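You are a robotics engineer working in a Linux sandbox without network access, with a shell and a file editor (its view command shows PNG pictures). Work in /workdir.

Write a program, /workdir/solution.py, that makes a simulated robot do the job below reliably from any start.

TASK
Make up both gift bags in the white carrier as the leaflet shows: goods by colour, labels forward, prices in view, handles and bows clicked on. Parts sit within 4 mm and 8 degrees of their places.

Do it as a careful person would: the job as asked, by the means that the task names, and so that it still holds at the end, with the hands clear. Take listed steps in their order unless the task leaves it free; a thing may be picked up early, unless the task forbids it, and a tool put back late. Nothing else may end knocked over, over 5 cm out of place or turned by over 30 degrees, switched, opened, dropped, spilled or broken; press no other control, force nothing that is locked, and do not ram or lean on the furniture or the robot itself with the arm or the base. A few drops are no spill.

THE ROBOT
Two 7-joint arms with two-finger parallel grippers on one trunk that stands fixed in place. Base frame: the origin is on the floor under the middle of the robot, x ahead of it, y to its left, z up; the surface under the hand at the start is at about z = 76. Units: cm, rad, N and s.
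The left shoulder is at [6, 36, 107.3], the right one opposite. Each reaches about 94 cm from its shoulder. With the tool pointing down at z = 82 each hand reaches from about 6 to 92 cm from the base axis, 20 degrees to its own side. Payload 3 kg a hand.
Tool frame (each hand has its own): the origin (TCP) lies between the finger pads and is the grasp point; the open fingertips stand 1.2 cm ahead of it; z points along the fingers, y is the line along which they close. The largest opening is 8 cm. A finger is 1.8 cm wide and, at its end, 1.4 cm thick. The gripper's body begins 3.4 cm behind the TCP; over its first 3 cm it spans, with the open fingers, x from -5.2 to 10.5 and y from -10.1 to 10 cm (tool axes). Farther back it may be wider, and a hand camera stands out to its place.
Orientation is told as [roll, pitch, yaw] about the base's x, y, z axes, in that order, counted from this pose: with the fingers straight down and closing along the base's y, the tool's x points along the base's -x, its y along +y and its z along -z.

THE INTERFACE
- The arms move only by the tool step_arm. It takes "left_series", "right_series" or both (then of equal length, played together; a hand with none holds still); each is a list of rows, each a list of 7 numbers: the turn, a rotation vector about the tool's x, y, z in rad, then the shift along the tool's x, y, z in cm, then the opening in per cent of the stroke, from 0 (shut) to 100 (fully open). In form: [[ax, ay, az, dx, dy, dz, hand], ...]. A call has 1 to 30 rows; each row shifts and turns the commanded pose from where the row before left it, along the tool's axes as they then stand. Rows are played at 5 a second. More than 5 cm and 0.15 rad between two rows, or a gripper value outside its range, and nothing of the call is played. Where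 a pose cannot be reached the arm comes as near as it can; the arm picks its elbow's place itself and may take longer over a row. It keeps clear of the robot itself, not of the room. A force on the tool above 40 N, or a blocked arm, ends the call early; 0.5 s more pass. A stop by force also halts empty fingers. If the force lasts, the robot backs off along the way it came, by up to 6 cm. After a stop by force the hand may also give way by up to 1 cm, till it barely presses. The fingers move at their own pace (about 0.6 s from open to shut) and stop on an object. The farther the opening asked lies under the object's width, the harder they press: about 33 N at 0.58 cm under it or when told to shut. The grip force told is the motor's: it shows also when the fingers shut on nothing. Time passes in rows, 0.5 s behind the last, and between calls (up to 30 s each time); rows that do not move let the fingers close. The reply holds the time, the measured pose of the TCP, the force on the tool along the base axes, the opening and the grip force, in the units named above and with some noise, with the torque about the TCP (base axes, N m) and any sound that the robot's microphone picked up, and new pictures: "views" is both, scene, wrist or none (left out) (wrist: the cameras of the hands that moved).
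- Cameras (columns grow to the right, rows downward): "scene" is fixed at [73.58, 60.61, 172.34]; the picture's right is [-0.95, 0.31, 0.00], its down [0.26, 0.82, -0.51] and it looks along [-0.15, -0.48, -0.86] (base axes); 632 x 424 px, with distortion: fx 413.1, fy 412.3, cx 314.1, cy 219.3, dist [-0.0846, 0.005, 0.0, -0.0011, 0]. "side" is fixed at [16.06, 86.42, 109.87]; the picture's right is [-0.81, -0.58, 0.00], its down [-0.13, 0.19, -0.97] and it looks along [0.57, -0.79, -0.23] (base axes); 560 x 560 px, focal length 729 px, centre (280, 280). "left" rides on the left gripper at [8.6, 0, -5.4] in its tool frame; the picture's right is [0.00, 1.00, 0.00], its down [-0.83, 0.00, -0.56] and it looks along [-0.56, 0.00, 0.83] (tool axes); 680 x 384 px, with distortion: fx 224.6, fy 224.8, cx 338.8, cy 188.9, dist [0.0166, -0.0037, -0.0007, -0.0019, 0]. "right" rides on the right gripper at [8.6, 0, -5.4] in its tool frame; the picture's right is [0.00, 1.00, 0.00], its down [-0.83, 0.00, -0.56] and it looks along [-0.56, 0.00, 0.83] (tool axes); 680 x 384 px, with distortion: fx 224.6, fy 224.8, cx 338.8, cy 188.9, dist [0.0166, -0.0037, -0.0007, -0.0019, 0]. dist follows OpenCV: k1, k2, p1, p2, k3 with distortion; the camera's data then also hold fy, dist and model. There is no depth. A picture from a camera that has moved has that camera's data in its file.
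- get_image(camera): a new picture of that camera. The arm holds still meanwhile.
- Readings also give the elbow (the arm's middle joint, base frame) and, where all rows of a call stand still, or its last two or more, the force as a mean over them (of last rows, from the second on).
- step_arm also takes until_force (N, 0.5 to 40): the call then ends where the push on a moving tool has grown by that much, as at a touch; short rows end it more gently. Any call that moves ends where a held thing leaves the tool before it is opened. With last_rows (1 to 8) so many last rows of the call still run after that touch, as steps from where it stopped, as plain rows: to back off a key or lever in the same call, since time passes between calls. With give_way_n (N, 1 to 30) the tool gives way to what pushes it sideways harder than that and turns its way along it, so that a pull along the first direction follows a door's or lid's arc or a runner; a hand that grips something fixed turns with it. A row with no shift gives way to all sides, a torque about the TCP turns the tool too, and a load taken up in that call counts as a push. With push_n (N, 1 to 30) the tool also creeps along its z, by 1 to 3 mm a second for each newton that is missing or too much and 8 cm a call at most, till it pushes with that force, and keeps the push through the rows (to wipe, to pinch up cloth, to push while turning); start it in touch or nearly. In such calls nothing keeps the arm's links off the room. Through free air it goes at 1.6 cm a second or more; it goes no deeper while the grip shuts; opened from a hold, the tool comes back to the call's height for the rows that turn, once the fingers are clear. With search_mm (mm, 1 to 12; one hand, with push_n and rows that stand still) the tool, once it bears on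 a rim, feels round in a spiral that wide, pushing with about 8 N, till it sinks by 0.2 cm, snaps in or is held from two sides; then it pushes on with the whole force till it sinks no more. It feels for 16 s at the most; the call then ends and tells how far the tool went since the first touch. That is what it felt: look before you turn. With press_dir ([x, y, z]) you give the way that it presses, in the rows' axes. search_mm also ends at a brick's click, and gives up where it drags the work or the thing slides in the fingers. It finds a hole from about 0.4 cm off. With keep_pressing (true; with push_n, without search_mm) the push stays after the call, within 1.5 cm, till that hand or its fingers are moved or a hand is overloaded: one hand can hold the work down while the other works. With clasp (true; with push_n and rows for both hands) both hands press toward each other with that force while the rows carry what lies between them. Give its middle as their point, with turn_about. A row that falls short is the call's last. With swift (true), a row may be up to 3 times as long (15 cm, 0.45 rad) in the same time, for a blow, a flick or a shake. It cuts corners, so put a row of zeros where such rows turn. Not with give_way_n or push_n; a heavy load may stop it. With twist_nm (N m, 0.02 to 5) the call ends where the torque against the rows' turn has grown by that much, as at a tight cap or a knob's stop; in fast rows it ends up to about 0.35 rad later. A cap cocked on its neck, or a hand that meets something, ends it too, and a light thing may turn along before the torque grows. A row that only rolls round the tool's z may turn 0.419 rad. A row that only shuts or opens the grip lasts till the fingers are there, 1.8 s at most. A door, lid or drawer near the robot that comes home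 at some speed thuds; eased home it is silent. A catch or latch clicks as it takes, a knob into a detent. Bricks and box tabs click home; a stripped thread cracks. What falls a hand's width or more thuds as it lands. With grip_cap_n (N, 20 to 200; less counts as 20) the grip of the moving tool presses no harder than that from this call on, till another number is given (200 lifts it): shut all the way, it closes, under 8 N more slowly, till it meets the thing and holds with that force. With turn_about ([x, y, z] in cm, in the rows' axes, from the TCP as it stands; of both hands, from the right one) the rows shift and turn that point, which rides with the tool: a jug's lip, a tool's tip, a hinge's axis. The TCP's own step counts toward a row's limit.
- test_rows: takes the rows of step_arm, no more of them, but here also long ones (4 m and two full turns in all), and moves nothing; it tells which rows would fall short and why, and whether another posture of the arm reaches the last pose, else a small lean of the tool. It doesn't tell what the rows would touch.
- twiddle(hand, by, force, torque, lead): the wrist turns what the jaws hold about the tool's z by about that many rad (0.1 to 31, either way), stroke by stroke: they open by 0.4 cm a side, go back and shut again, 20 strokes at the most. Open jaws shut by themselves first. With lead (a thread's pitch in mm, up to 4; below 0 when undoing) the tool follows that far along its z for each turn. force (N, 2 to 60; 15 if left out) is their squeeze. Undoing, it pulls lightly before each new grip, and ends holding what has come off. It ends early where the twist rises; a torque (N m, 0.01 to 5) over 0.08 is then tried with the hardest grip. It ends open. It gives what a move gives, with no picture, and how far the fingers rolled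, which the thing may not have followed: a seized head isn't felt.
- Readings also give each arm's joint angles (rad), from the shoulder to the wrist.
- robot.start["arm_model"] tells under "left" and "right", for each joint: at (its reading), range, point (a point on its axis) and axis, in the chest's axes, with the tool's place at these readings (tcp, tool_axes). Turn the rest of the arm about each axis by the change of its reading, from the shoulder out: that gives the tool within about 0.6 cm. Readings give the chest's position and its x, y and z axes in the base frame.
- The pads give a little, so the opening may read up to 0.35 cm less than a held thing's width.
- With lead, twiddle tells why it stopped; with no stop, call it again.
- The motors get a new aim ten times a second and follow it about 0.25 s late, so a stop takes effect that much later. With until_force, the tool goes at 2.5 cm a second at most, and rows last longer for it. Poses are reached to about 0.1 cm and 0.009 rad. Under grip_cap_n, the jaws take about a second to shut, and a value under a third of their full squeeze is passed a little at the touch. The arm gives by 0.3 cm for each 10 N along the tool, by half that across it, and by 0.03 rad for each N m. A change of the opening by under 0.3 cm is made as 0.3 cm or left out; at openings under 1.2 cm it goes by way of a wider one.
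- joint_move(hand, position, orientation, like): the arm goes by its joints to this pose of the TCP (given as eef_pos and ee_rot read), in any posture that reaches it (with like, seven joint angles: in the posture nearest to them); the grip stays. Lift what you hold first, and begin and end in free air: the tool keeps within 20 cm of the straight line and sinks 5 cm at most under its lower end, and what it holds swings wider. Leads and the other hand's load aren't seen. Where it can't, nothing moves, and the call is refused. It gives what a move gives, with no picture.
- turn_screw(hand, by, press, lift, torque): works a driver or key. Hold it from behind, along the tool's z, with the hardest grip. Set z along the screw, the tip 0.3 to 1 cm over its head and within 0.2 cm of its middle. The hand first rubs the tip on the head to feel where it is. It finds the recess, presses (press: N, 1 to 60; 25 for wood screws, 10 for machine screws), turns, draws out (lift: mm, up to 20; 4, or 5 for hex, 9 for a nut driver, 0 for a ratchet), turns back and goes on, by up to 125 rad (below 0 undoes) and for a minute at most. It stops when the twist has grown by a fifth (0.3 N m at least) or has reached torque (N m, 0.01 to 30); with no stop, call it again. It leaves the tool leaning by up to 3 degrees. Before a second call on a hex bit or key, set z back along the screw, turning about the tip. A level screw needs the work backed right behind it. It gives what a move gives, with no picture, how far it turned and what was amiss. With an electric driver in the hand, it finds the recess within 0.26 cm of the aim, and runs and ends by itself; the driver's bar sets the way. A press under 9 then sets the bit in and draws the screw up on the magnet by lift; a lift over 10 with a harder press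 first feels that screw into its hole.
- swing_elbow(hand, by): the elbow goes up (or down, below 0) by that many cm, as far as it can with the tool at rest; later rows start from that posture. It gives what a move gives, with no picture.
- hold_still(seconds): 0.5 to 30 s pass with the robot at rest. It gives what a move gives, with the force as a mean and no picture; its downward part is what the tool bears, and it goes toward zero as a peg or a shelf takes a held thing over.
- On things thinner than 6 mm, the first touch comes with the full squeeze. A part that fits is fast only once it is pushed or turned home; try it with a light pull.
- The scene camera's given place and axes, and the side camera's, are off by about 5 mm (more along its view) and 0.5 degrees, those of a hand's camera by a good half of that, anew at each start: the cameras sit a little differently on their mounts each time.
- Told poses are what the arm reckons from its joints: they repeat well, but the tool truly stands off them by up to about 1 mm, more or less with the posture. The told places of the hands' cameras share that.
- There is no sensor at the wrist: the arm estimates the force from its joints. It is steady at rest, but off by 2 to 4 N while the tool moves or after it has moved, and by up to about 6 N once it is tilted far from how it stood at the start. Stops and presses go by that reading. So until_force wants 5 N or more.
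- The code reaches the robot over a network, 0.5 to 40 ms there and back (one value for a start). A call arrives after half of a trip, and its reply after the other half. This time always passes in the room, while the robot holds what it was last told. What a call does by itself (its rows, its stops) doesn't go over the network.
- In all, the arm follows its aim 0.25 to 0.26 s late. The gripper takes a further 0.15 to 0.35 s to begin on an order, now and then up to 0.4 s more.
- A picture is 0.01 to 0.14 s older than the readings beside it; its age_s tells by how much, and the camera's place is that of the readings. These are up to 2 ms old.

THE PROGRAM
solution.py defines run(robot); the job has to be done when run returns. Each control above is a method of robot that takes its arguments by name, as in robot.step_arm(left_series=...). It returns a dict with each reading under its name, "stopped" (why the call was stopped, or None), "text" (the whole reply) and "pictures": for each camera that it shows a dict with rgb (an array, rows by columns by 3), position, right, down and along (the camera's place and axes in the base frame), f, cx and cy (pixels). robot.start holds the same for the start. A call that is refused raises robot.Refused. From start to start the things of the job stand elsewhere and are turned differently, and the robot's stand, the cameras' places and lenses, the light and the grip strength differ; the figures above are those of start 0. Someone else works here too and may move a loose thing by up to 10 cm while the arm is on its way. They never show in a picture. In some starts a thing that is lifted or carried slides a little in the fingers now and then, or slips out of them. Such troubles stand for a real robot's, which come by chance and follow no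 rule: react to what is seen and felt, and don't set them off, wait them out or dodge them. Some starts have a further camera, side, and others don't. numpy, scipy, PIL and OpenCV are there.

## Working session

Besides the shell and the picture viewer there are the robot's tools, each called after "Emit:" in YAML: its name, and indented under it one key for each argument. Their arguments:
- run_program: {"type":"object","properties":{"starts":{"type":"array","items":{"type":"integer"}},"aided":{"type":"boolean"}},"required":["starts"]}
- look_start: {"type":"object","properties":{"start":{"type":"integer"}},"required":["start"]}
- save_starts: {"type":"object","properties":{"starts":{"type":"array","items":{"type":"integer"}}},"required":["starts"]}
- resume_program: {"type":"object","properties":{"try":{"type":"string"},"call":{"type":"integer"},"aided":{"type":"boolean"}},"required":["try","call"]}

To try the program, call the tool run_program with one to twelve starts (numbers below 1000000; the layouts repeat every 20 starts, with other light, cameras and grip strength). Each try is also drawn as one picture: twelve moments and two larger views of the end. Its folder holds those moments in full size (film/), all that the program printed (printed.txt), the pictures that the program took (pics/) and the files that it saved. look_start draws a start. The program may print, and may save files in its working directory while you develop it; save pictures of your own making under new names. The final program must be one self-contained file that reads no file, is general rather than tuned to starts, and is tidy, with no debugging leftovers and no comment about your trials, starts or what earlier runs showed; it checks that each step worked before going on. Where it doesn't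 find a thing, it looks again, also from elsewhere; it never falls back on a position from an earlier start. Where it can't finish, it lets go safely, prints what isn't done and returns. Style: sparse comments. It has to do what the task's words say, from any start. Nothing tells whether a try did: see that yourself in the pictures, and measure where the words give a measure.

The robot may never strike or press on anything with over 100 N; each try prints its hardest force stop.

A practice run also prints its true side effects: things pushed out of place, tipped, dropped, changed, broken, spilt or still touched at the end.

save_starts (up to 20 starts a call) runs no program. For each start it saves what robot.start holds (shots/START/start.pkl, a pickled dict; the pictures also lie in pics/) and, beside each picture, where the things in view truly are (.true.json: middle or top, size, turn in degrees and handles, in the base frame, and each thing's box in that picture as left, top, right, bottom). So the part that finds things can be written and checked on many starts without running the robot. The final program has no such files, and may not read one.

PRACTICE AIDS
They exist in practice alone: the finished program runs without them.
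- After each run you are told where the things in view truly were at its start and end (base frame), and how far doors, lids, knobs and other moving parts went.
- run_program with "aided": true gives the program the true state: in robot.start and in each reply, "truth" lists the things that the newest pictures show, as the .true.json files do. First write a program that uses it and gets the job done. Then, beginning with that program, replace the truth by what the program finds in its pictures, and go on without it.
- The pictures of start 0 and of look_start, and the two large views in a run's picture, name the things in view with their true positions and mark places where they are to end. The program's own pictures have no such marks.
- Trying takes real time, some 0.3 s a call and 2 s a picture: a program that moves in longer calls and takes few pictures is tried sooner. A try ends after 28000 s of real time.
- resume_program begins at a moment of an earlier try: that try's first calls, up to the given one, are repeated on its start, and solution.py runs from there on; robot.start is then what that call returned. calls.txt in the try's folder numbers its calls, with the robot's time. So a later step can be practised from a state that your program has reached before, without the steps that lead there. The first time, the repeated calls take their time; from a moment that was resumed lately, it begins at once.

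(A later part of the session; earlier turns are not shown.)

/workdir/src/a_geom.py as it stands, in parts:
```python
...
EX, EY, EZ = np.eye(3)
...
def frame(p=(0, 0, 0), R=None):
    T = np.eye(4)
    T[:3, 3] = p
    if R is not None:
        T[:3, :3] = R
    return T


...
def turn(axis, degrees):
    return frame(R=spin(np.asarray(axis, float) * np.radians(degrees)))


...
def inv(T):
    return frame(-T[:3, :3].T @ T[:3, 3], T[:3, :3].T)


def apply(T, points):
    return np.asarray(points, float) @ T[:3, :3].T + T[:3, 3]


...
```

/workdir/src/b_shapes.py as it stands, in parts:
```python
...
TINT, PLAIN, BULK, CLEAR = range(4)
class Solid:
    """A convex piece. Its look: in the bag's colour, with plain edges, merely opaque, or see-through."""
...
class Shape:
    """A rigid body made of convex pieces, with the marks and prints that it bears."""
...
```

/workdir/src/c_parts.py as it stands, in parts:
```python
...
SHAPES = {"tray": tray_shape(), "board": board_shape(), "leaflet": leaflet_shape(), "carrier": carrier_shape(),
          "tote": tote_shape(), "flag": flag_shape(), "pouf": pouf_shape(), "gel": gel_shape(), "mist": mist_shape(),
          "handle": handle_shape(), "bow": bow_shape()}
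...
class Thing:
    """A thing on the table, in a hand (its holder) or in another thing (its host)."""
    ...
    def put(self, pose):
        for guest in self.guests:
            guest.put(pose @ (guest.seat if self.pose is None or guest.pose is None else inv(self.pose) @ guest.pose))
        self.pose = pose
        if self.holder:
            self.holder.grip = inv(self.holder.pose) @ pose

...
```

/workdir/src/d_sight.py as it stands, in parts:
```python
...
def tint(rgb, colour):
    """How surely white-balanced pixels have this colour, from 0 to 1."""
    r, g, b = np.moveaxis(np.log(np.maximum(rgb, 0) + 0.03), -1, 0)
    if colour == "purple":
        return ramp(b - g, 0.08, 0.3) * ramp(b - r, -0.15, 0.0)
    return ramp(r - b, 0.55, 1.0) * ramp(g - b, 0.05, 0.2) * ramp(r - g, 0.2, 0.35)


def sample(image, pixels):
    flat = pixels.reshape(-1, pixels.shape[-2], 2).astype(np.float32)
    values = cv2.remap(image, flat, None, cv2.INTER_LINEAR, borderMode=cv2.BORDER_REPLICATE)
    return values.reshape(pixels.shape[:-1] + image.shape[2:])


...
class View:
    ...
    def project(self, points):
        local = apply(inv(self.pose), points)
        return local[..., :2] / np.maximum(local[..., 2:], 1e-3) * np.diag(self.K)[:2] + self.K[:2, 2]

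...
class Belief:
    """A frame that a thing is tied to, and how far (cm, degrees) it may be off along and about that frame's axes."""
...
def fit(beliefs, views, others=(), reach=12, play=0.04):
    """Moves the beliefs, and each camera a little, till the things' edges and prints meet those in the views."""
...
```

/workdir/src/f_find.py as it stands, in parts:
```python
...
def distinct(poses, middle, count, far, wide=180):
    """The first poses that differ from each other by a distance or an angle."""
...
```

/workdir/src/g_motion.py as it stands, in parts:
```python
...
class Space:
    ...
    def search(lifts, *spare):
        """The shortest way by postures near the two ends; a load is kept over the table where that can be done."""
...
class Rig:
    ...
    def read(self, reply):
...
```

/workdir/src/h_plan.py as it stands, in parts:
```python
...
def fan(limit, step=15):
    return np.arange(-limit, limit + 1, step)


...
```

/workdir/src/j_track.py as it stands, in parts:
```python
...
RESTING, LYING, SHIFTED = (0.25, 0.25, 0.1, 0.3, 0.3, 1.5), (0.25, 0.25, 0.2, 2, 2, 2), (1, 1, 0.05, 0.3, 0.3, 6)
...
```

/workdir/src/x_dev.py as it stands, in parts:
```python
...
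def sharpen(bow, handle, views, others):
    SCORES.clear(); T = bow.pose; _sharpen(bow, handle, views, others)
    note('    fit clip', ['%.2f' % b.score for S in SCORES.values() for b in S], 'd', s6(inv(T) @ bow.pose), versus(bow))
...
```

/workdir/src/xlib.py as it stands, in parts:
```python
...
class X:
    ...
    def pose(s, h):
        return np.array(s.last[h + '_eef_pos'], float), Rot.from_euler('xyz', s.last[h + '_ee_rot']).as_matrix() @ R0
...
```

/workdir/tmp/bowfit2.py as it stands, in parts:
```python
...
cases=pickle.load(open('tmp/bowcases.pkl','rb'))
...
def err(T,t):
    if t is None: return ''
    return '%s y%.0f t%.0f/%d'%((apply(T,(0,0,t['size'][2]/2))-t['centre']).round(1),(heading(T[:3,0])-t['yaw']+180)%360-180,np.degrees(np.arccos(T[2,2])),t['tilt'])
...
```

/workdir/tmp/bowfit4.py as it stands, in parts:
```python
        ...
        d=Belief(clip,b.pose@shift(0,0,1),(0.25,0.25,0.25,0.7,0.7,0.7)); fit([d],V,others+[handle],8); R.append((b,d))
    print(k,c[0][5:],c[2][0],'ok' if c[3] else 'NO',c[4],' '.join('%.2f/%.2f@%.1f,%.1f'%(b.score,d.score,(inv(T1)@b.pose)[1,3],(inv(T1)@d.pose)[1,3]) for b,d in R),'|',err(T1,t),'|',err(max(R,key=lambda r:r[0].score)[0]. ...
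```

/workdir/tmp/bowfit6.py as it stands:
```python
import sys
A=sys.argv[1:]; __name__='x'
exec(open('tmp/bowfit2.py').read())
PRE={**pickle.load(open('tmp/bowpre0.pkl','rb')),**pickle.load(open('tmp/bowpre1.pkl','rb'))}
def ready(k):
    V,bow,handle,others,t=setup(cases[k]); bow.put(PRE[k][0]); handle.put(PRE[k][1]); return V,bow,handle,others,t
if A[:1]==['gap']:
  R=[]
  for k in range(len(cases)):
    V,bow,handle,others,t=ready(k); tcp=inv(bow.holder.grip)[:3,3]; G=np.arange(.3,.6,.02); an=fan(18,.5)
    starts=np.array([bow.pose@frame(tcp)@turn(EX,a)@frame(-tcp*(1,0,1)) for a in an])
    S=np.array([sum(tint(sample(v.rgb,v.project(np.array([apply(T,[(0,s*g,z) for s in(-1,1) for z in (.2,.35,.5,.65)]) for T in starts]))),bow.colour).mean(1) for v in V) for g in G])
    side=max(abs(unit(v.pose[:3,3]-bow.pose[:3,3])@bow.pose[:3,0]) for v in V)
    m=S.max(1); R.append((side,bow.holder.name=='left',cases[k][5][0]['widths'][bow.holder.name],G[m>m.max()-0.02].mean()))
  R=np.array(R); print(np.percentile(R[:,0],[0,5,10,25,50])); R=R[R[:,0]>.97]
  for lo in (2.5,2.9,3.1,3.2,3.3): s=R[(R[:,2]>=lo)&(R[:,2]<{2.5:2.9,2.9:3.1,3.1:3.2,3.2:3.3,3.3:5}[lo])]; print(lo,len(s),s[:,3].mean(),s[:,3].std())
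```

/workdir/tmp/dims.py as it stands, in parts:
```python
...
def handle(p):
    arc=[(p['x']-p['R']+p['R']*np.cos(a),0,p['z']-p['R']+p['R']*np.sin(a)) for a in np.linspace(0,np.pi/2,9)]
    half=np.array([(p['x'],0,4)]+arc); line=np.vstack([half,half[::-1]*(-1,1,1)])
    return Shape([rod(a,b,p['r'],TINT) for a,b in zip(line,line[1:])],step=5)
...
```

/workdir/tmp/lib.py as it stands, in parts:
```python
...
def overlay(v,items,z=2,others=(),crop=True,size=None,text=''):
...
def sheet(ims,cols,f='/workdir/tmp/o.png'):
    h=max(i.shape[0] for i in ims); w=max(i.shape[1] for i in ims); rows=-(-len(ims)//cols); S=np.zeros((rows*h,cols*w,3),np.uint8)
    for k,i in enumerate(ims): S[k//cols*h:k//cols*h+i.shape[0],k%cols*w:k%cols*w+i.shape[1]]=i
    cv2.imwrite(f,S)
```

```bash
cd /workdir && grep -n "HOVER\|^LIFT\|def fan\|def distinct" -A3 src/[a-m]_*.py | head -60; cat > tmp/bowfit7.py <<'EOF'
import sys
B=sys.argv[1:]; sys.argv=sys.argv[:1]
exec(open('tmp/bowfit6.py').read())
def sharpen2(bow, handle, views, others):
    solids, pinch = SHAPES["bow"].solids[:3] + [Solid(s.corners, BULK) for s in bow.shape.solids[3:]], inv(bow.holder.grip)[:3, 3]
    clip = Thing("bow", bow.colour, bow.pose, Shape(solids))
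    marks = [(0, y, z) for y in (-0.5, 0.5, 0) for z in (0.2, 0.35, 0.5, 0.65)]
    def forked(poses):
        own = np.mean([tint(sample(v.rgb, v.project(np.array([apply(T, marks) for T in poses]))), bow.colour) for v in views], 0)
        return own[:, :8].mean(1) - GAP * own[:, 8:].mean(1)
    an = fan(18, 0.5)
    starts = np.array([bow.pose @ frame(pinch) @ turn(EX, a) @ frame(-pinch * (1, 0, 1)) for a in an])
    f = forked(starts)
    picks = distinct(starts[np.argsort(-f)], (0, 0, 0), 3, 0.35)
    beliefs = [Belief(clip, T @ frame(pinch * (1, 0, 1)), (0.25, 0.1, 0.25, 2, 0.7, 0.7), T) for T in picks]
    info = []
    for b in beliefs:
        fit([b], views, others + [handle], 6)
        info.append((b.score, forked([b.pose])[0]))
        b.score += forked([b.pose])[0]
    best = max(beliefs, key=lambda b: b.score)
    sharpen2.info = [(s, t, (inv(best.pose) @ b.pose)[1, 3]) for (s, t), b in zip(info, beliefs)]
    sharpen2.alone = best.pose
    bar = Belief(handle, frame(handle.middle), RESTING)
    fit([best, bar], views, others, 5, 0.1)
    bow.put(best.pose); handle.put(bar.pose)
GAP = 0.3
if B:
  for k in range(int(B[0]),len(cases),2):
    c=cases[k]; V,bow,handle,others,t=ready(k); top=lambda: apply(handle.pose,(0,0,16.1)); rel=lambda T: handle.pose[:3,:3].T@(T[:3,3]-top())
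    T1=bow.pose; sharpen(bow,handle,V,others); T2=bow.pose@turn(EZ,-2); r2=rel(T2); bow.put(T1); sharpen2(bow,handle,V,others); T3=bow.pose; r3=rel(T3)
    print(k,c[0][5:],c[2][0],'ok' if c[3] else 'NO',c[4],'d',(r3-r2).round(2),' '.join('%.2f/%.2f@%.1f'%x for x in sharpen2.info),'|',err(T2,t),'|',err(T3,t),flush=True)
EOF
(OMP_NUM_THREADS=1 python tmp/bowfit7.py 0 > tmp/bf7_0.txt 2>&1 &  OMP_NUM_THREADS=1 python tmp/bowfit7.py 1 > tmp/bf7_1.txt 2>&1; wait); cat tmp/bf7_0.txt tmp/bf7_1.txt | sort -n | cut -c1-190 | awk 'NR%3==0' 
```

```text
src/f_find.py:143:def distinct(poses, middle, count, far, wide=180):
src/f_find.py-144-    """The first poses that differ from each other by a distance or an angle."""
src/f_find.py-145-    poses, kept = np.array(poses).reshape(-1, 4, 4), []
src/f_find.py-146-    while len(poses) and len(kept) < count:
--
src/h_plan.py:23:def fan(limit, step=15):
src/h_plan.py-24-    return np.arange(-limit, limit + 1, step)
src/h_plan.py-25-
src/h_plan.py-26-
--
src/h_plan.py:161:LIFT = {"tote": 3, "flag": 3, "pouf": 3.5, "gel": 2.5, "mist": 2.5, "handle": 5.5, "bow": 3}
src/h_plan.py:162:HOVER = {"tote": 4.2, "flag": 6.2, "pouf": 6.4, "gel": 12, "mist": 12, "handle": 9.3, "bow": 3.8}
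src/h_plan.py-163-# How far each part may be tipped forward to stay put on the table.
src/h_plan.py-164-AT_REST = {"tote": (0,), "pouf": (0, 85, -85), "gel": (0, 90, -90), "mist": (0, 90), "bow": (82, -82)}
src/h_plan.py-165-
--
src/h_plan.py:172:    return (HOVER if part.host else LIFT)[part.kind]
src/h_plan.py-173-
src/h_plan.py-174-
src/h_plan.py-175-def cheapest(costs, count):
--
src/h_plan.py:201:        self.last = np.where(seating, 0, np.inf) if goal is None else self.holds(goal, HOVER[part.kind], seating)
src/h_plan.py-202-
src/h_plan.py-203-    def holds(self, pose, rise, wanted):
src/h_plan.py-204-        cost = np.full(wanted.shape, np.inf)
--
src/k_work.py:276:        rig, arm, hover, before = self.rig, part.holder, HOVER[part.kind], host.pose
src/k_work.py-277-        self.carry(part, moved(host.pose @ seat, (0, 0, hover)))
src/k_work.py-278-        steady = self.watch(part, host, hover)
src/k_work.py-279-        host.put(levelled(host.pose))
2 018_start63 p ok 1 d [-0.04  0.04  0.06] 0.72/0.85@0.0 0.56/0.63@1.0 0.47/0.59@-1.0 | [-0.2 -0.1  0. ] y-1 t3/1 | [-0.  0.  0.] y-0 t3/1
5 018_start63 o NO 5 d [ 0.02 -0.03  0.04] 0.69/0.79@0.0 0.33/0.57@-0.9 0.48/0.47@1.0 | [-0.1  0.  -0. ] y-5 t2/3 | [ 0.  0. -0.] y-4 t3/3
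8 018_start65 p ok 1 d [ 0.05 -0.04 -0.  ] 0.77/0.73@0.0 0.41/0.58@-1.0 0.47/0.55@1.0 | [ 0.1 -0.1  0. ] y-2 t8/10 | [ 0.1 -0.1  0. ] y-1 t9/10
11 019_start81 p ok 1 d [-0.   -0.01 -0.02] 0.74/0.91@0.0 0.37/0.55@-1.0 0.35/0.55@1.0 | [ 0.  -0.1  0.1] y-2 t6/5 | [ 0.1 -0.1  0.1] y-0 t5/5
14 019_start84 p ok 1 d [-0.07 -0.03 -0.1 ] 0.71/0.79@0.0 0.37/0.53@-1.0 0.47/0.54@1.0 | [-0.1 -0.2  0.1] y-2 t6/4 | [ 0.  -0.1 -0. ] y-2 t2/4
17 019_start86 o ok 1 d [ 0.08 -0.07  0.01] 0.84/0.79@0.0 0.53/0.60@-1.0 0.84/0.77@-0.0 | [-0.  -0.2  0. ] y1 t2/1 | [-0.  -0.2  0. ] y1 t1/1
20 019_start88 p ok 1 d [-0.04 -0.    0.  ] 0.70/0.84@0.0 0.51/0.64@1.0 0.43/0.57@-1.0 | [-0.1 -0.1  0. ] y-1 t4/4 | [ 0. -0.  0.] y-0 t5/4
23 019_start91 p ok 5 d [-0.01 -0.03 -0.02] 0.75/0.78@0.0 0.46/0.55@1.0 0.48/0.35@-1.0 | [-0.1 -0.  -0. ] y-3 t7/8 | [ 0. -0. -0.] y-3 t9/8
26 019_start92 o ok 3 d [ 0.04 -0.    0.  ] 0.71/0.90@0.0 0.45/0.61@1.0 0.48/0.50@-1.0 | [-0.2 -0.1 -0.1] y2 t3/1 | [-0.1 -0.1 -0.1] y2 t2/1
29 019_start94 o ok 1 d [ 0.09 -0.04  0.05] 0.74/0.85@0.0 0.48/0.59@1.0 0.33/0.47@-1.0 | [-0.1  0.  -0. ] y-2 t0/3 | [-0.  -0.1  0. ] y-1 t3/3
32 019_start97 p ok 1 d [-0.04 -0.04  0.08] 0.68/0.85@0.0 0.42/0.59@0.9 0.36/0.55@-1.0 | [-0.2 -0.2 -0.1] y-2 t6/6 | [-0.1 -0.1 -0.1] y-2 t3/6
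35 019_start98 o ok 1 d [0.07 0.03 0.04] 0.72/0.81@0.0 0.46/0.58@1.0 0.39/0.49@-1.0 | [-0.2 -0.1 -0. ] y1 t2/3 | [-0.1 -0.2 -0. ] y1 t3/3
38 020_start102 p ok 5 d [-0.07 -0.03 -0.  ] 0.58/0.75@0.0 0.40/0.51@1.0 0.36/0.35@-0.9 | [-0.1 -0.2  0. ] y-2 t3/4 | [-0.1 -0.1  0. ] y-2 t5/4
41 020_start110 p ok 2 d [-0.02  0.03 -0.04] 0.71/0.85@0.0 0.38/0.55@-1.0 0.50/0.60@1.0 | [-0.1  0.2  0.1] y-3 t4/3 | [-0.   0.1  0. ] y-1 t4/3
44 020_start113 p ok 1 d [ 0.14  0.05 -0.01] 0.79/0.85@0.0 0.45/0.54@1.0 0.50/0.49@-1.0 | [-0.2  0.   0.1] y-1 t3/3 | [-0.  -0.1  0. ] y-1 t1/3
47 020_start114 o ok 1 d [ 0.07 -0.04  0.01] 0.64/0.84@0.0 0.32/0.59@-1.0 0.51/0.59@1.0 | [ 0. -0.  0.] y-3 t1/3 | [ 0.1 -0.1  0. ] y-2 t2/3
50 021_start120 o ok 1 d [ 0.07 -0.15  0.  ] 0.78/0.77@0.0 0.77/0.77@0.0 0.38/0.52@-1.1 | [ 0.1 -0.   0. ] y1 t1/1 | [ 0.  -0.1  0. ] y1 t0/1
53 021_start122 p ok 4 d [-0.05 -0.07  0.07] 0.72/0.85@0.0 0.45/0.60@1.0 0.45/0.60@-1.0 | [-0.  -0.1 -0.1] y-2 t2/2 | [ 0. -0. -0.] y-1 t4/2
56 021_start123 p ok 5 d [-0.04  0.05 -0.  ] 0.73/0.85@0.0 0.45/0.58@1.0 0.39/0.47@-1.0 | [-0.1 -0.1 -0. ] y-3 t1/1 | [-0.1 -0.1  0. ] y-3 t1/1
59 021_start124 p ok 5 d [0.15 0.05 0.06] 0.63/0.81@0.0 0.35/0.42@1.0 0.43/0.47@-1.0 | [-0.1  0.1 -0.1] y-3 t6/5 | [ 0.   0.  -0.1] y-3 t4/5
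62 021_start125 p ok 1 d [-0.05 -0.07  0.  ] 0.74/0.85@0.0 0.51/0.61@-1.0 0.47/0.52@1.0 | [ 0.2 -0.   0. ] y1 t4/5 | [0.1 0.  0. ] y0 t4/5
65 021_start127 o NO 0 d [ 0.06  0.07 -0.03] 0.69/0.75@0.0 0.39/0.56@1.0 0.31/0.54@-1.0 | [-0.2 -0.   0.1] y-3 t5/4 | [-0. -0.  0.] y-3 t6/4
68 021_start128 o NO 6 d [ 0.07  0.09 -0.08] 0.75/0.85@0.0 0.50/0.59@-1.0 0.33/0.55@1.0 | [-0.1 -0.2 -0.1] y4 t10/7 | [ 0.1 -0.2 -0.1] y4 t8/7
71 021_start129 p ok 5 d [0.02 0.05 0.01] 0.51/0.65@0.0 0.34/0.45@-1.0 0.32/0.40@1.1 | [-0.1 -0.   0. ] y-2 t7/8 | [ 0.1  0.  -0. ] y-2 t9/8
74 021_start130 o ok 5 d [ 0.05  0.07 -0.08] 0.63/0.83@0.0 0.46/0.55@1.0 0.32/0.41@-1.0 | [ 0.  -0.1  0.1] y-4 t1/1 | [ 0.1 -0.2  0. ] y-3 t1/1
77 022_start132 p ok 1 d [-0.05  0.04 -0.06] 0.78/0.84@0.0 0.49/0.53@1.0 0.37/0.46@-0.9 | [-0.   0.1  0.1] y-3 t0/3 | [0.1 0.  0. ] y-3 t1/3
80 022_start133 o ok 1 d [-0.07  0.01 -0.  ] 0.70/0.75@-0.0 0.72/0.76@0.0 0.38/0.32@0.8 | [ 0.1 -0.1  0. ] y1 t2/3 | [ 0.  -0.1  0. ] y0 t2/3
83 022_start135 p ok 3 d [-0.04  0.05 -0.06] 0.65/0.85@0.0 0.48/0.59@0.9 0.37/0.43@-0.9 | [-0.2 -0.1  0.1] y-2 t8/10 | [ 0.1 -0.   0. ] y-2 t12/10
86 022_start136 o ok 3 d [-0.01  0.04  0.01] 0.68/0.76@0.0 0.44/0.47@0.9 0.28/0.52@1.5 | [0. 0. 0.] y-3 t3/3 | [ 0.1 -0.   0. ] y-2 t3/3
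89 022_start137 o ok 1 d [-0.01 -0.13  0.07] 0.67/0.85@0.0 0.33/0.39@-0.7 0.53/0.45@0.9 | [ 0.1 -0.2  0. ] y-2 t2/2 | [-0.  -0.2  0.1] y-1 t2/2
92 022_start146 p ok 1 d [-0.05  0.01  0.08] 0.80/0.85@0.0 0.45/0.59@1.0 0.44/0.54@-1.0 | [-0.1 -0.  -0. ] y-3 t6/8 | [0.1 0.1 0. ] y-3 t8/8
95 022_start151 o NO 0 d [-0.04 -0.   -0.01] 0.75/0.82@0.0 0.34/0.60@-1.0 0.42/0.44@0.9 | [-0. -0.  0.] y-2 t8/7 | [ 0.1 -0.   0. ] y-2 t8/7
98 022_start154 o ok 5 d [ 0.06 -0.06  0.08] 0.74/0.82@0.0 0.56/0.55@0.9 0.46/0.67@1.1 | [-0.  -0.2  0. ] y-3 t0/3 | [ 0.  -0.2  0.1] y-2 t2/3
101 024_start139 p ok 1 d [ 0.1  -0.01 -0.04] 0.52/0.72@0.0 0.34/0.57@-1.0 0.36/0.48@1.0 | [-0.1 -0.1 -0. ] y-0 t5/3 | [ 0.  -0.2 -0. ] y-0 t3/3
104 025_start160 o ok 1 d [-0.02 -0.04  0.02] 0.83/0.76@-0.1 0.87/0.76@0.0 0.40/0.53@-1.1 | [ 0.  -0.1  0.1] y-0 t2/2 | [-0.1 -0.1  0.1] y-0 t2/2
107 025_start163 p ok 1 d [-0.03 -0.03 -0.12] 0.64/0.85@0.0 0.44/0.59@1.0 0.30/0.41@-1.0 | [-0.1 -0.1  0.2] y0 t3/5 | [-0.  -0.1  0.1] y0 t4/5
110 025_start164 o ok 1 d [ 0.1  -0.01 -0.02] 0.78/0.81@0.0 0.40/0.61@-1.0 0.56/0.51@1.0 | [-0.   0.1 -0. ] y-1 t5/3 | [ 0.1  0.  -0.1] y-1 t3/3
113 025_start166 o ok 1 d [ 0.04 -0.07  0.01] 0.71/0.78@0.0 0.40/0.59@0.2 0.39/0.52@-0.8 | [ 0.1 -0.1  0.1] y-1 t5/3 | [ 0.1 -0.1  0.1] y-0 t3/3
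116 025_start167 o NO 8 d [-0.01  0.09 -0.03] 0.64/0.75@-0.0 0.65/0.75@0.0 0.40/0.40@1.0 | [ 0.  -0.1  0. ] y-2 t6/6 | [ 0.1 -0.2  0. ] y-1 t5/6
119 025_start168 o NO 0 d [-0.11  0.01 -0.03] 0.68/0.78@0.0 0.41/0.55@-1.0 0.32/0.38@0.9 | [-0.2 -0.3 -0.1] y-0 t7/5 | [-0.1 -0.3 -0.1] y1 t5/5
122 025_start169 o ok 1 d [-0.03  0.03  0.  ] 0.84/0.80@0.0 0.48/0.60@-1.0 0.51/0.59@1.0 | [-0.  -0.1  0.1] y-2 t3/4 | [ 0.1 -0.1  0.1] y-1 t4/4
125 025_start171 p ok 5 d [-0.01 -0.08  0.01] 0.73/0.85@0.0 0.38/0.59@-1.0 0.42/0.58@0.9 | [-0.1 -0.   0. ] y-3 t6/7 | [-0. -0.  0.] y-2 t4/7
128 028_start176 o ok 5 d [-0.03  0.    0.03] 0.75/0.84@-0.0 0.46/0.48@1.2 0.74/0.84@0.0 | [ 0.1  0.  -0. ] y-2 t5/5 | [ 0. -0. -0.] y-2 t4/5
131 040_start200 p ok 1 d [-0.09 -0.    0.02] 0.74/0.80@0.0 0.46/0.50@-1.0 0.40/0.47@1.0 | [-0.2 -0.3 -0.1] y-1 t7/6 | [ 0.  -0.1 -0.1] y-1 t5/6
134 040_start201 p NO 2 d [-0.18 -0.01 -0.05] 0.71/0.93@0.0 0.39/0.55@-1.0 0.42/0.55@-1.0 | [0.1 0.  0.1] y-4 t10/11 | [-0.  0.  0.] y-2 t12/11
137 040_start204 p ok 1 d [-0.02 -0.02  0.06] 0.73/0.85@0.0 0.57/0.65@-1.0 0.70/0.85@0.0 | [-0.  -0.1 -0. ] y-2 t1/1 | [ 0.1 -0.1  0.1] y-1 t0/1
140 040_start207 o ok 1 d [ 0.02  0.05 -0.05] 0.70/0.76@0.0 0.36/0.53@-1.1 0.68/0.76@-0.0 | [-0.1  0.1 -0. ] y-2 t3/3 | [-0.   0.1 -0. ] y-1 t3/3
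143 040_start219 p ok 3 d [ 0.05 -0.02 -0.01] 0.69/0.85@0.0 0.45/0.60@1.0 0.47/0.54@-1.0 | [-0.   0.1  0. ] y-2 t3/2 | [0.  0.2 0. ] y-3 t2/2
146 045_start225 p ok 1 d [ 0.12 -0.09  0.02] 0.80/0.79@0.0 0.80/0.78@0.0 0.39/0.53@0.9 | [-0. -0. -0.] y-1 t4/5 | [-0.1 -0.  -0.1] y-1 t3/5
149 045_start259 p NO 2 d [ 0.08 -0.01 -0.  ] 0.70/0.85@0.0 0.45/0.60@-1.0 0.43/0.60@-1.0 | [ 0.2 -0.   0.1] y-5 t3/4 | [ 0.1 -0.1  0.1] y-3 t5/4
152 045_start259 p NO 8 d [0.04 0.13 0.08] 0.74/0.85@0.0 0.47/0.60@-1.0 0.42/0.60@-1.0 | [0.8 0.  0. ] y2 t2/11 | [ 0. -0.  0.] y2 t14/11
```

```bash
cd /workdir && cat tmp/bf7_0.txt tmp/bf7_1.txt | sort -n > tmp/bf7.txt; python - <<'EOF'
import re,numpy as np
R=[]
for l in open('/workdir/tmp/bf7.txt'):
    d=np.array(re.search(r'd \[(.*?)\]',l).group(1).split(),float)
    c=[tuple(map(float,x)) for x in re.findall(r'(-?\d\.\d\d)/(-?\d\.\d\d)@(-?\d\.\d)',l)]
    best=max(s+t for s,t,y in c if abs(y)<.25); riv=max([s+t for s,t,y in c if abs(y)>=.25]+[0])
    e=re.findall(r'\[([^\]]*)\] y(-?\d+) t(\d+)/(\d+)',l)
    if abs(d[1])>.14 or best-riv<.25 or best<1.25: print(l.strip()[:200])
    if len(e)==2: R.append([[*map(float,x[0].split()),*map(float,x[1:])] for x in e])
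R=np.array(R); print(len(R))
for i in (0,1): print(np.median(R[:,i,:4],0),R[:,i,:4].mean(0).round(2),R[:,i,:4].std(0).round(2),(R[:,i,4]-R[:,i,5]).std())
EOF
```

```text
16 019_start86 p ok 1 d [-0.08 -0.08 -0.03] 0.65/0.54@0.0 0.61/0.54@-0.0 0.38/0.43@1.0 | [-0.3 -0.1  0.1] y-1 t5/5 | [-0.1 -0.   0. ] y-1 t8/5
18 019_start87 p ok 1 d [ 0.01 -0.07  0.03] 0.56/0.65@0.0 0.34/0.46@1.0 0.41/0.42@-1.0 | [-0.1 -0.  -0. ] y-2 t6/4 | [-0. -0. -0.] y-2 t4/4
48 020_start118 o ok 1 d [ 0.13  0.04 -0.11] 0.38/0.49@0.0 0.35/0.39@-1.1 0.25/0.33@1.0 | [-0.1 -0.4  0.2] y1 t3/3 | [ 0.  -0.4 -0.1] y1 t3/3
50 021_start120 o ok 1 d [ 0.07 -0.15  0.  ] 0.78/0.77@0.0 0.77/0.77@0.0 0.38/0.52@-1.1 | [ 0.1 -0.   0. ] y1 t1/1 | [ 0.  -0.1  0. ] y1 t0/1
51 021_start121 p ok 5 d [ 0.06 -0.01  0.36] 0.51/0.73@0.0 0.34/0.49@1.1 0.35/0.51@-1.0 | [-0.1  0.  -0.2] y-3 t9/10 | [-0.   0.1  0.1] y-2 t10/10
71 021_start129 p ok 5 d [0.02 0.05 0.01] 0.51/0.65@0.0 0.34/0.45@-1.0 0.32/0.40@1.1 | [-0.1 -0.   0. ] y-2 t7/8 | [ 0.1  0.  -0. ] y-2 t9/8
75 021_start131 p ok 1 d [0.02 0.   0.13] 0.54/0.69@0.0 0.27/0.41@1.0 0.29/0.47@-1.0 | [-0.1 -0.2 -0.2] y-2 t3/1 | [-0.  -0.2 -0.1] y-2 t3/1
101 024_start139 p ok 1 d [ 0.1  -0.01 -0.04] 0.52/0.72@0.0 0.34/0.57@-1.0 0.36/0.48@1.0 | [-0.1 -0.1 -0. ] y-0 t5/3 | [ 0.  -0.2 -0. ] y-0 t3/3
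103 025_start160 p ok 1 d [ 0.04  0.01 -0.04] 0.45/0.55@0.0 0.31/0.39@-1.0 0.28/0.43@1.1 | [-0.1 -0.2  0. ] y-2 t6/3 | [ 0.  -0.2 -0. ] y-2 t4/3
121 025_start169 p ok 5 d [-0.   -0.06  0.21] 0.42/0.44@0.0 0.41/0.44@1.1 0.44/0.42@1.1 | [-0.2 -0.1 -0.1] y-3 t7/10 | [-0.   0.1 -0. ] y-3 t11/10
145 045_start222 o ok 1 d [ 0.1   0.16 -0.02] 0.62/0.85@0.0 0.30/0.59@1.1 0.43/0.60@-1.1 | [-0.1  0.  -0. ] y-0 t3/3 | [ 0.  -0.1  0. ] y-0 t2/3
155
[-0.1 -0.1  0.  -2. ] [-0.05 -0.07  0.02 -1.68] [0.15 0.1  0.07 1.85] 1.7178259861308507
[ 0.  -0.1  0.  -1. ] [ 0.02 -0.08  0.01 -1.3 ] [0.07 0.1  0.06 1.71] 1.2125943326639543
```

```bash
cd /workdir && cat > tmp/bowshow.py <<'EOF'
import sys
KS=list(map(int,sys.argv[1:])); sys.argv=sys.argv[:1]
exec(open('tmp/bowfit7.py').read())
ims=[]
for k in KS:
    V,bow,handle,others,t=ready(k); sharpen2(bow,handle,V,others)
    clip=Shape(SHAPES['bow'].solids[:3])
    for v in (V+V[-1:]*3)[:4]:
        im=overlay(v,[(clip,bow.pose),(handle.shape,handle.pose)],z=4,crop=False); c=v.project(bow.pose[None,:3,3])[0]*4
        if v.pose[2,1]>-0.05: c=v.size*4-c
        ims.append(cv2.getRectSubPix(im,(260,280),(float(c[0]),float(c[1]))))
sheet(ims,4)
EOF
python tmp/bowshow.py 121 48 103
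```

```text
(no output)
```

View /workdir/tmp/o.png

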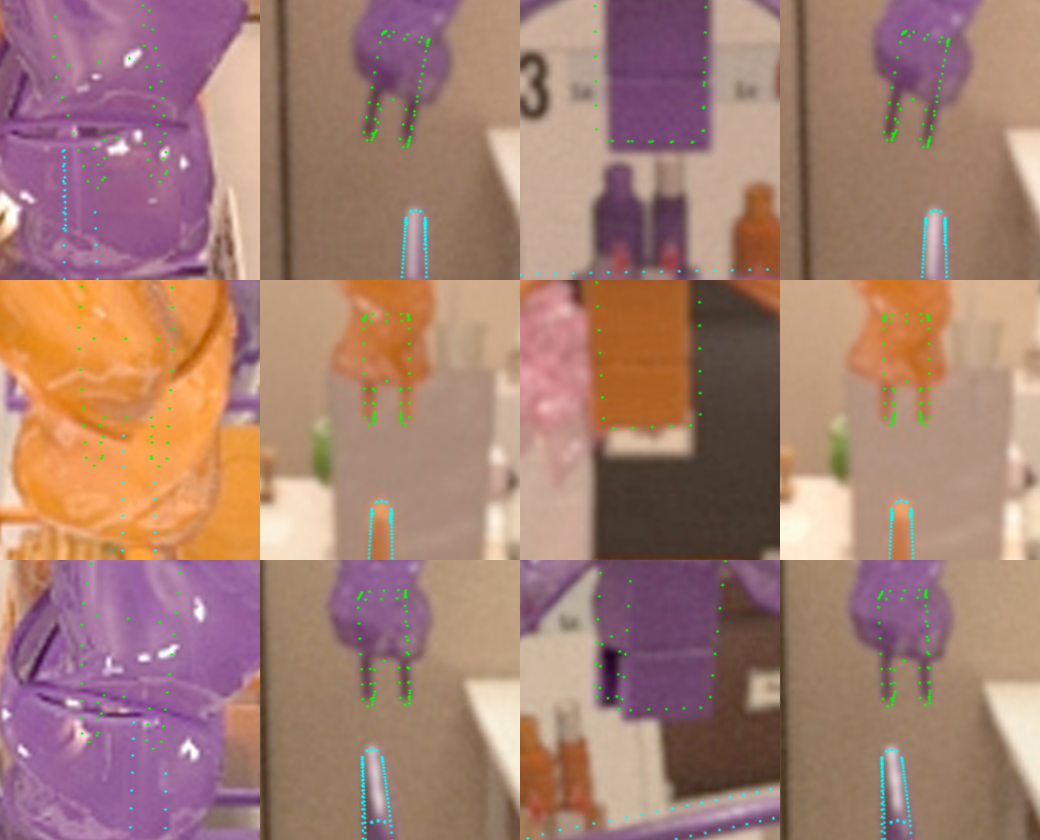

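```bash
cd /workdir && sed -n 1,175p src/h_plan.py
```

```text
# ---------------------------------------------------------------- ways to hold each part

# What a grasp is good for: to seat the part, to carry it and hand it over, to do so after a fall, or only to lay it elsewhere.
SEATS, CARRIES, RESCUES, SHIFTS = range(4)
# The tool's frame in the part's, the width held, the opening to come with, a cost and the use.
Grasp = namedtuple("Grasp", "frame width opening cost use")
STANDOFF = 6.0
BOTTLES = ("gel", "mist")


def pinches(centre, closing, approach, tilts, width, opening, cost=0.0, use=SEATS, back=0.0):
    """Both ways round, and tilted about the line along which the fingers close."""
    found = []
    for tilt, side in itertools.product(tilts, (1, -1)):
        y, z = side * unit(closing), spin(unit(closing) * np.radians(tilt)) @ unit(approach)
        T = frame(np.array(centre) - back * z, np.array([np.cross(y, z), y, z]).T)
        found.append(Grasp(T, width, opening, cost + (tilt / 50) ** 2, use))
    return found


def fan(limit, step=15):
    return np.arange(-limit, limit + 1, step)


def cap_pinches(height, width):
    return [g for a in range(0, 180, 15) for g in pinches((0, 0, height), turn(EZ, a)[:3, 0], -EZ, fan(60), width, width + 2.2)]


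def nips(skin, centre, least):
    """Pinches on a flat part from either face, wherever two of its edges lie about parallel and at least so far apart."""
    found = []
    for angle, side, lean, tilt in itertools.product(range(0, 180, 12), (90, -90), fan(15), fan(30)):
        R = (turn(EY, angle) @ turn(EX, side + lean) @ turn(EY, tilt))[:3, :3]
        local = (skin - centre) @ R
        for aside, back in itertools.product(np.arange(-4.2, 4.3, 0.7), (0.2, 0.8)):
            tcp = aside * turn(EY, angle)[:3, 0] @ R - back * EZ
            beyond = np.maximum(np.abs(local[:, 0] - tcp[0]) - 0.9, local[:, 2] - tcp[2] - 1.2)
            inner, outer = local[beyond < -0.3, 1], local[beyond < 0.3, 1]
            if len(inner) > 20 and least < np.ptp(outer) < min(np.ptp(inner) + 0.55, 7.05):
                tcp[1] = (outer.min() + outer.max()) / 2
                cost = 2 * (np.ptp(outer) - np.ptp(inner)) + back / 2 + abs(aside) / 6 + (lean / 25) ** 2 + (tilt / 50) ** 2
                found += [Grasp(frame(centre + R @ tcp, R) @ turn(EZ, flip), np.ptp(inner), min(8, np.ptp(outer) + 1.2), cost, SHIFTS)
                          for flip in (0, 180)]
    return found


def rod_pinches(centre, outward):
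    """Pinches about square to the rod of a fallen handle, also with just a corner of the pads."""
    found, along = [], np.cross(EY, outward)
    for side, lean in itertools.product((-90, 0, 90), fan(15)):
        approach = spin(np.radians(side + lean) * along) @ -outward
        for grasp in pinches(centre, np.cross(along, approach), approach, fan(75), 0.5, 1.8, 1.5 + abs(lean) / 8, RESCUES):
            corner = grasp.frame[:3, :3] @ (0.9 * np.sign((grasp.frame[:3, 0] @ approach).round(3)), 0, 1.2)
            found += [grasp, grasp._replace(frame=moved(grasp.frame, 0.3 * approach - corner), cost=grasp.cost + 2)]
    return found


@lru_cache(None)
def grasps(kind):
    found, shape = [], SHAPES[kind]
    if kind == "tote":
        for s in (-1, 1):
            for y, z in ((-2.2, 8.6), (2.2, 8.6), (2.2, 7.2)):
                found += pinches((s * 6.3, y, z), EX, -EZ, fan(45), 0.3, 2.2, z - 6.9)
        for y, z in ((-5.2, 8.6), (5.2, 8.6), (5.2, 7.2)):
            found += pinches((0, y, z), EY, -EZ, fan(45), 0.3, 2.2, z - 7.2)
    elif kind == "flag":
        for z in (7.4, 8.2):
            found += pinches((0, 0, z), EX, -EZ, fan(60, 7.5), 4.2, 6.0, 1.5 * (z - 7.4))
            found += pinches((0, 0, z), EY, -EZ, fan(90), 0.2, 2.0, 1.5 * (z - 7.4))
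        found += pinches((0, 0, 3.8), EY, EZ, (-90, -60, 60, 90), 0.2, 2.0, use=CARRIES)
    elif kind == "pouf":
        for z in (5.7, 6.1, 6.9):
            found += pinches((0, 0, z), EY, -EZ, fan(45), 3.8, 5.4, 2 * (z - 5.7), back=0.9)
        for roll, side, back in itertools.product(fan(24, 12), (EY, -EY), (0.2, 0.9)):
            found += pinches((0, 0, 4.5), turn(EY, roll)[:3, 0], side, fan(60, 10), 7, 8, 1 + back + abs(roll) / 15, CARRIES, back)
        for roll, lean, back in itertools.product(range(0, 360, 20), (0, -22, 22), (1.6, 2.8)):
            T = shift(0, 0, 4.5) @ turn(EY, roll) @ shift(0, 0, -back) @ turn(EX, lean)
            found += pinches(T[:3, 3], T[:3, 1], T[:3, 2], [0], 4, 5.4 + abs(lean) / 20, back + abs(lean) / 15, CARRIES)
    elif kind == "gel":
        found += cap_pinches(15.25, 3.6)
        for s, z in itertools.product((-1, 1), (4, 6, 8, 10)):
            found += pinches((0, 0, z), EX, (0, s, -0.27), fan(30), 6.6, 8, 1 + (z < 5), CARRIES, 0.4)
        for s, a in itertools.product((-1, 1), fan(24, 12)):
            found += pinches((0, 0, 15.25), turn(EZ, a)[:3, 0], turn(EZ, a)[:3, :3] @ (0, s, -0.6), fan(30), 3.6, 5, 4, CARRIES)
    elif kind == "mist":
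        found += cap_pinches(16.9, 3.1)
        for a, z, (use, back) in itertools.product(fan(35, 5), (5.5, 7.5, 9.5), ((CARRIES, 0.5), (SHIFTS, 1.1), (SHIFTS, 1.6))):
            across, toward = turn(EZ, a)[:3, :2].T
            found += pinches((0, 0, z), across, -toward, fan(30), 4.5, 5.9, back + abs(z - 7.5) / 4 + abs(a) / 50, use, back)
    elif kind == "handle":
        found += pinches((0, 0, 16.1), EY, -EZ, fan(60, 7.5), 0.5, 2.4, back=-0.3)
        for s in (-1, 1):
            found += pinches((s * 5.78, 0, 14.78), EY, (-s, 0, -1), fan(45), 0.5, 2.4, 0.2, CARRIES)
            found += pinches((s * 7.1, 0, 10), EY, -s * EX, fan(45), 0.5, 2.4, 0.5, CARRIES)
            for centre, closing in (((0, 0, 16.1), EZ), ((7.1, 0, 10), EX), ((-7.1, 0, 10), EX)):
                found += pinches(centre, closing, s * EY, fan(45), 0.5, 2.4, 0.5, CARRIES)
        for angle, drop in [(a, 0) for a in fan(66, 22)] + list(itertools.product((-90, 90), range(1, 12, 2))):
            outward = turn(EY, angle)[:3, 2]
            found += rod_pinches((2.6 * np.sign(angle), 0, 11.6 - drop) + 4.5 * outward, outward)
    elif kind == "bow":
        found += pinches((0, 0, 4.6), EY, -EZ, fan(90), 3.8, 5.4, back=0.9)
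        for s in (-1, 1):
            found += pinches((s * 2.2, 0, 4), EY, -s * EX, fan(30), 3.0, 5.4, 0.5, CARRIES, 0.3)
            for back in (0, 0.5, 1.0):
                found += pinches((0, 0, 0.15), EX, (0, s, 0.4), fan(40, 10), 1.8, 3.2, 0.3 + back, CARRIES, back)
        # A narrower nip has one finger in the notch beside the clip, where the bow would jam on it.
        found += nips(np.vstack([solid.skin(0.15) for solid in (*shape.solids[:3], RIBBON.solids[0])]), np.array([0, 0, 4.0]), 6.5)
    return [g for g in found if fingers(round(g.opening, 1)).clearance(g.frame, shape.skin) > 0.1
            and PALM.clearance(g.frame, shape.skin) > 0.15]


def holds(options, pose, rise, space, slack=0.0):
    """For each grasp, the cost to one arm of holding the part at this pose and lifting it; infinite if it can't."""
    hand, cost = space.arm.name, np.full(len(options), np.inf)
    tools = pose @ np.array([g.frame for g in options]).reshape(-1, 4, 4)
    index = np.nonzero((np.linalg.norm(tools[:, :3, 3] - 20.7 * tools[:, :3, 2] - SHOULDER[hand], axis=1) < 81)
                       & (tools[:, 2, 2] < 0.3))[0]
    if not len(index):
        return cost
    tools, margin = tools[index], 0.08 - 0.06 * slack
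    solved = [postures(hand, T, margin) for T in (shift(0, 0, rise) @ tools, tools @ shift(0, 0, -STANDOFF))]
    solved.append(solve_arm(hand, tools, solved[1][0], 12, margin))
    ok = np.all([met & (space.arm_room(q) > 0.5 - slack) for q, met in solved], 0)
    least = np.max([strain(q) for q, _ in solved], 0) + [options[i].cost for i in index]
    rough = 0
    for n in np.nonzero(ok)[0][np.argsort(least[ok])]:
        grasp, T = options[index[n]], tools[n]
        if grasp.use >= RESCUES and rough > 20:
            continue
        ways = [T @ shift(0, 0, -d) for d in (0, 3, STANDOFF)] + [moved(T, (0, 0, f * rise)) for f in (0.5, 1)]
        tips = space.least(fingers(round(grasp.opening, 1)), [T @ shift(0, 0, -d) for d in (0, 2, 4)], 0.12 - 0.3 * slack)
        palm = tips and space.least(PALM, ways, 0.5 - 0.4 * slack)
        if palm:
            cost[index[n]] = least[n] + 0.15 / (tips + 0.12) + 0.8 / (palm + 0.5)
            rough += grasp.use >= RESCUES
    return cost


def passable(given, taken, slack=0.0):
    """Whether one hand can come to a grasp, and the other leave its own, without the two touching."""
    if SHIFTS in (given.use, taken.use) or given.frame[:3, 2] @ taken.frame[:3, 2] > 0.3 or apart(given.frame, taken.frame)[0] < 2:
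        return False
    for fixed, moving in ((given, taken), (taken, given)):
        tips, palm = (apply(fixed.frame, s.skin) for s in (fingers(round(fixed.width, 1)), PALM))
        for T in (moving.frame, moving.frame @ shift(0, 0, -2), moving.frame @ shift(0, 0, -STANDOFF)):
            if min(PALM.clearance(T, np.vstack([tips, palm])), fingers(moving.opening).clearance(T, palm)) < 1 - 0.4 * slack or \
                    min(fingers(round(w, 1)).clearance(T, tips) for w in (moving.opening, moving.width)) < 0.45 - 0.3 * slack:
                return False
    return True


# ---------------------------------------------------------------- planning a part's way to its seat

# Where each part sits in its host; how high it is lifted from the table, and how high above its seat it is lined up.
SEAT = {"flag": shift(4.42, -4.4, 4.5), "pouf": shift(-1.9, -2.68, 4.5), "gel": shift(-2.62, 2.6, 0.45),
        "mist": shift(3.66, 2.6, 0.45), "handle": shift(0, 0, 6.6), "bow": shift(0, 0, 15.2)}
POCKETS = shift(-8.75, 0, 0.95), shift(8.75, 0, 0.95)
LIFT = {"tote": 3, "flag": 3, "pouf": 3.5, "gel": 2.5, "mist": 2.5, "handle": 5.5, "bow": 3}
HOVER = {"tote": 4.2, "flag": 6.2, "pouf": 6.4, "gel": 12, "mist": 12, "handle": 9.3, "bow": 3.8}
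# How far each part may be tipped forward to stay put on the table.
AT_REST = {"tote": (0,), "pouf": (0, 85, -85), "gel": (0, 90, -90), "mist": (0, 90), "bow": (82, -82)}

# What to do next with a part held so: "seat" it, "rest" it at a pose, "pass" it at a pose to the other hand's grasp,
# or "drag" it to a pose.
Step = namedtuple("Step", "cost arm grasp action pose taken slack", defaults=(None, None, 0.0))


def lift_of(part):
    return (HOVER if part.host else LIFT)[part.kind]


def cheapest(costs, count):
```

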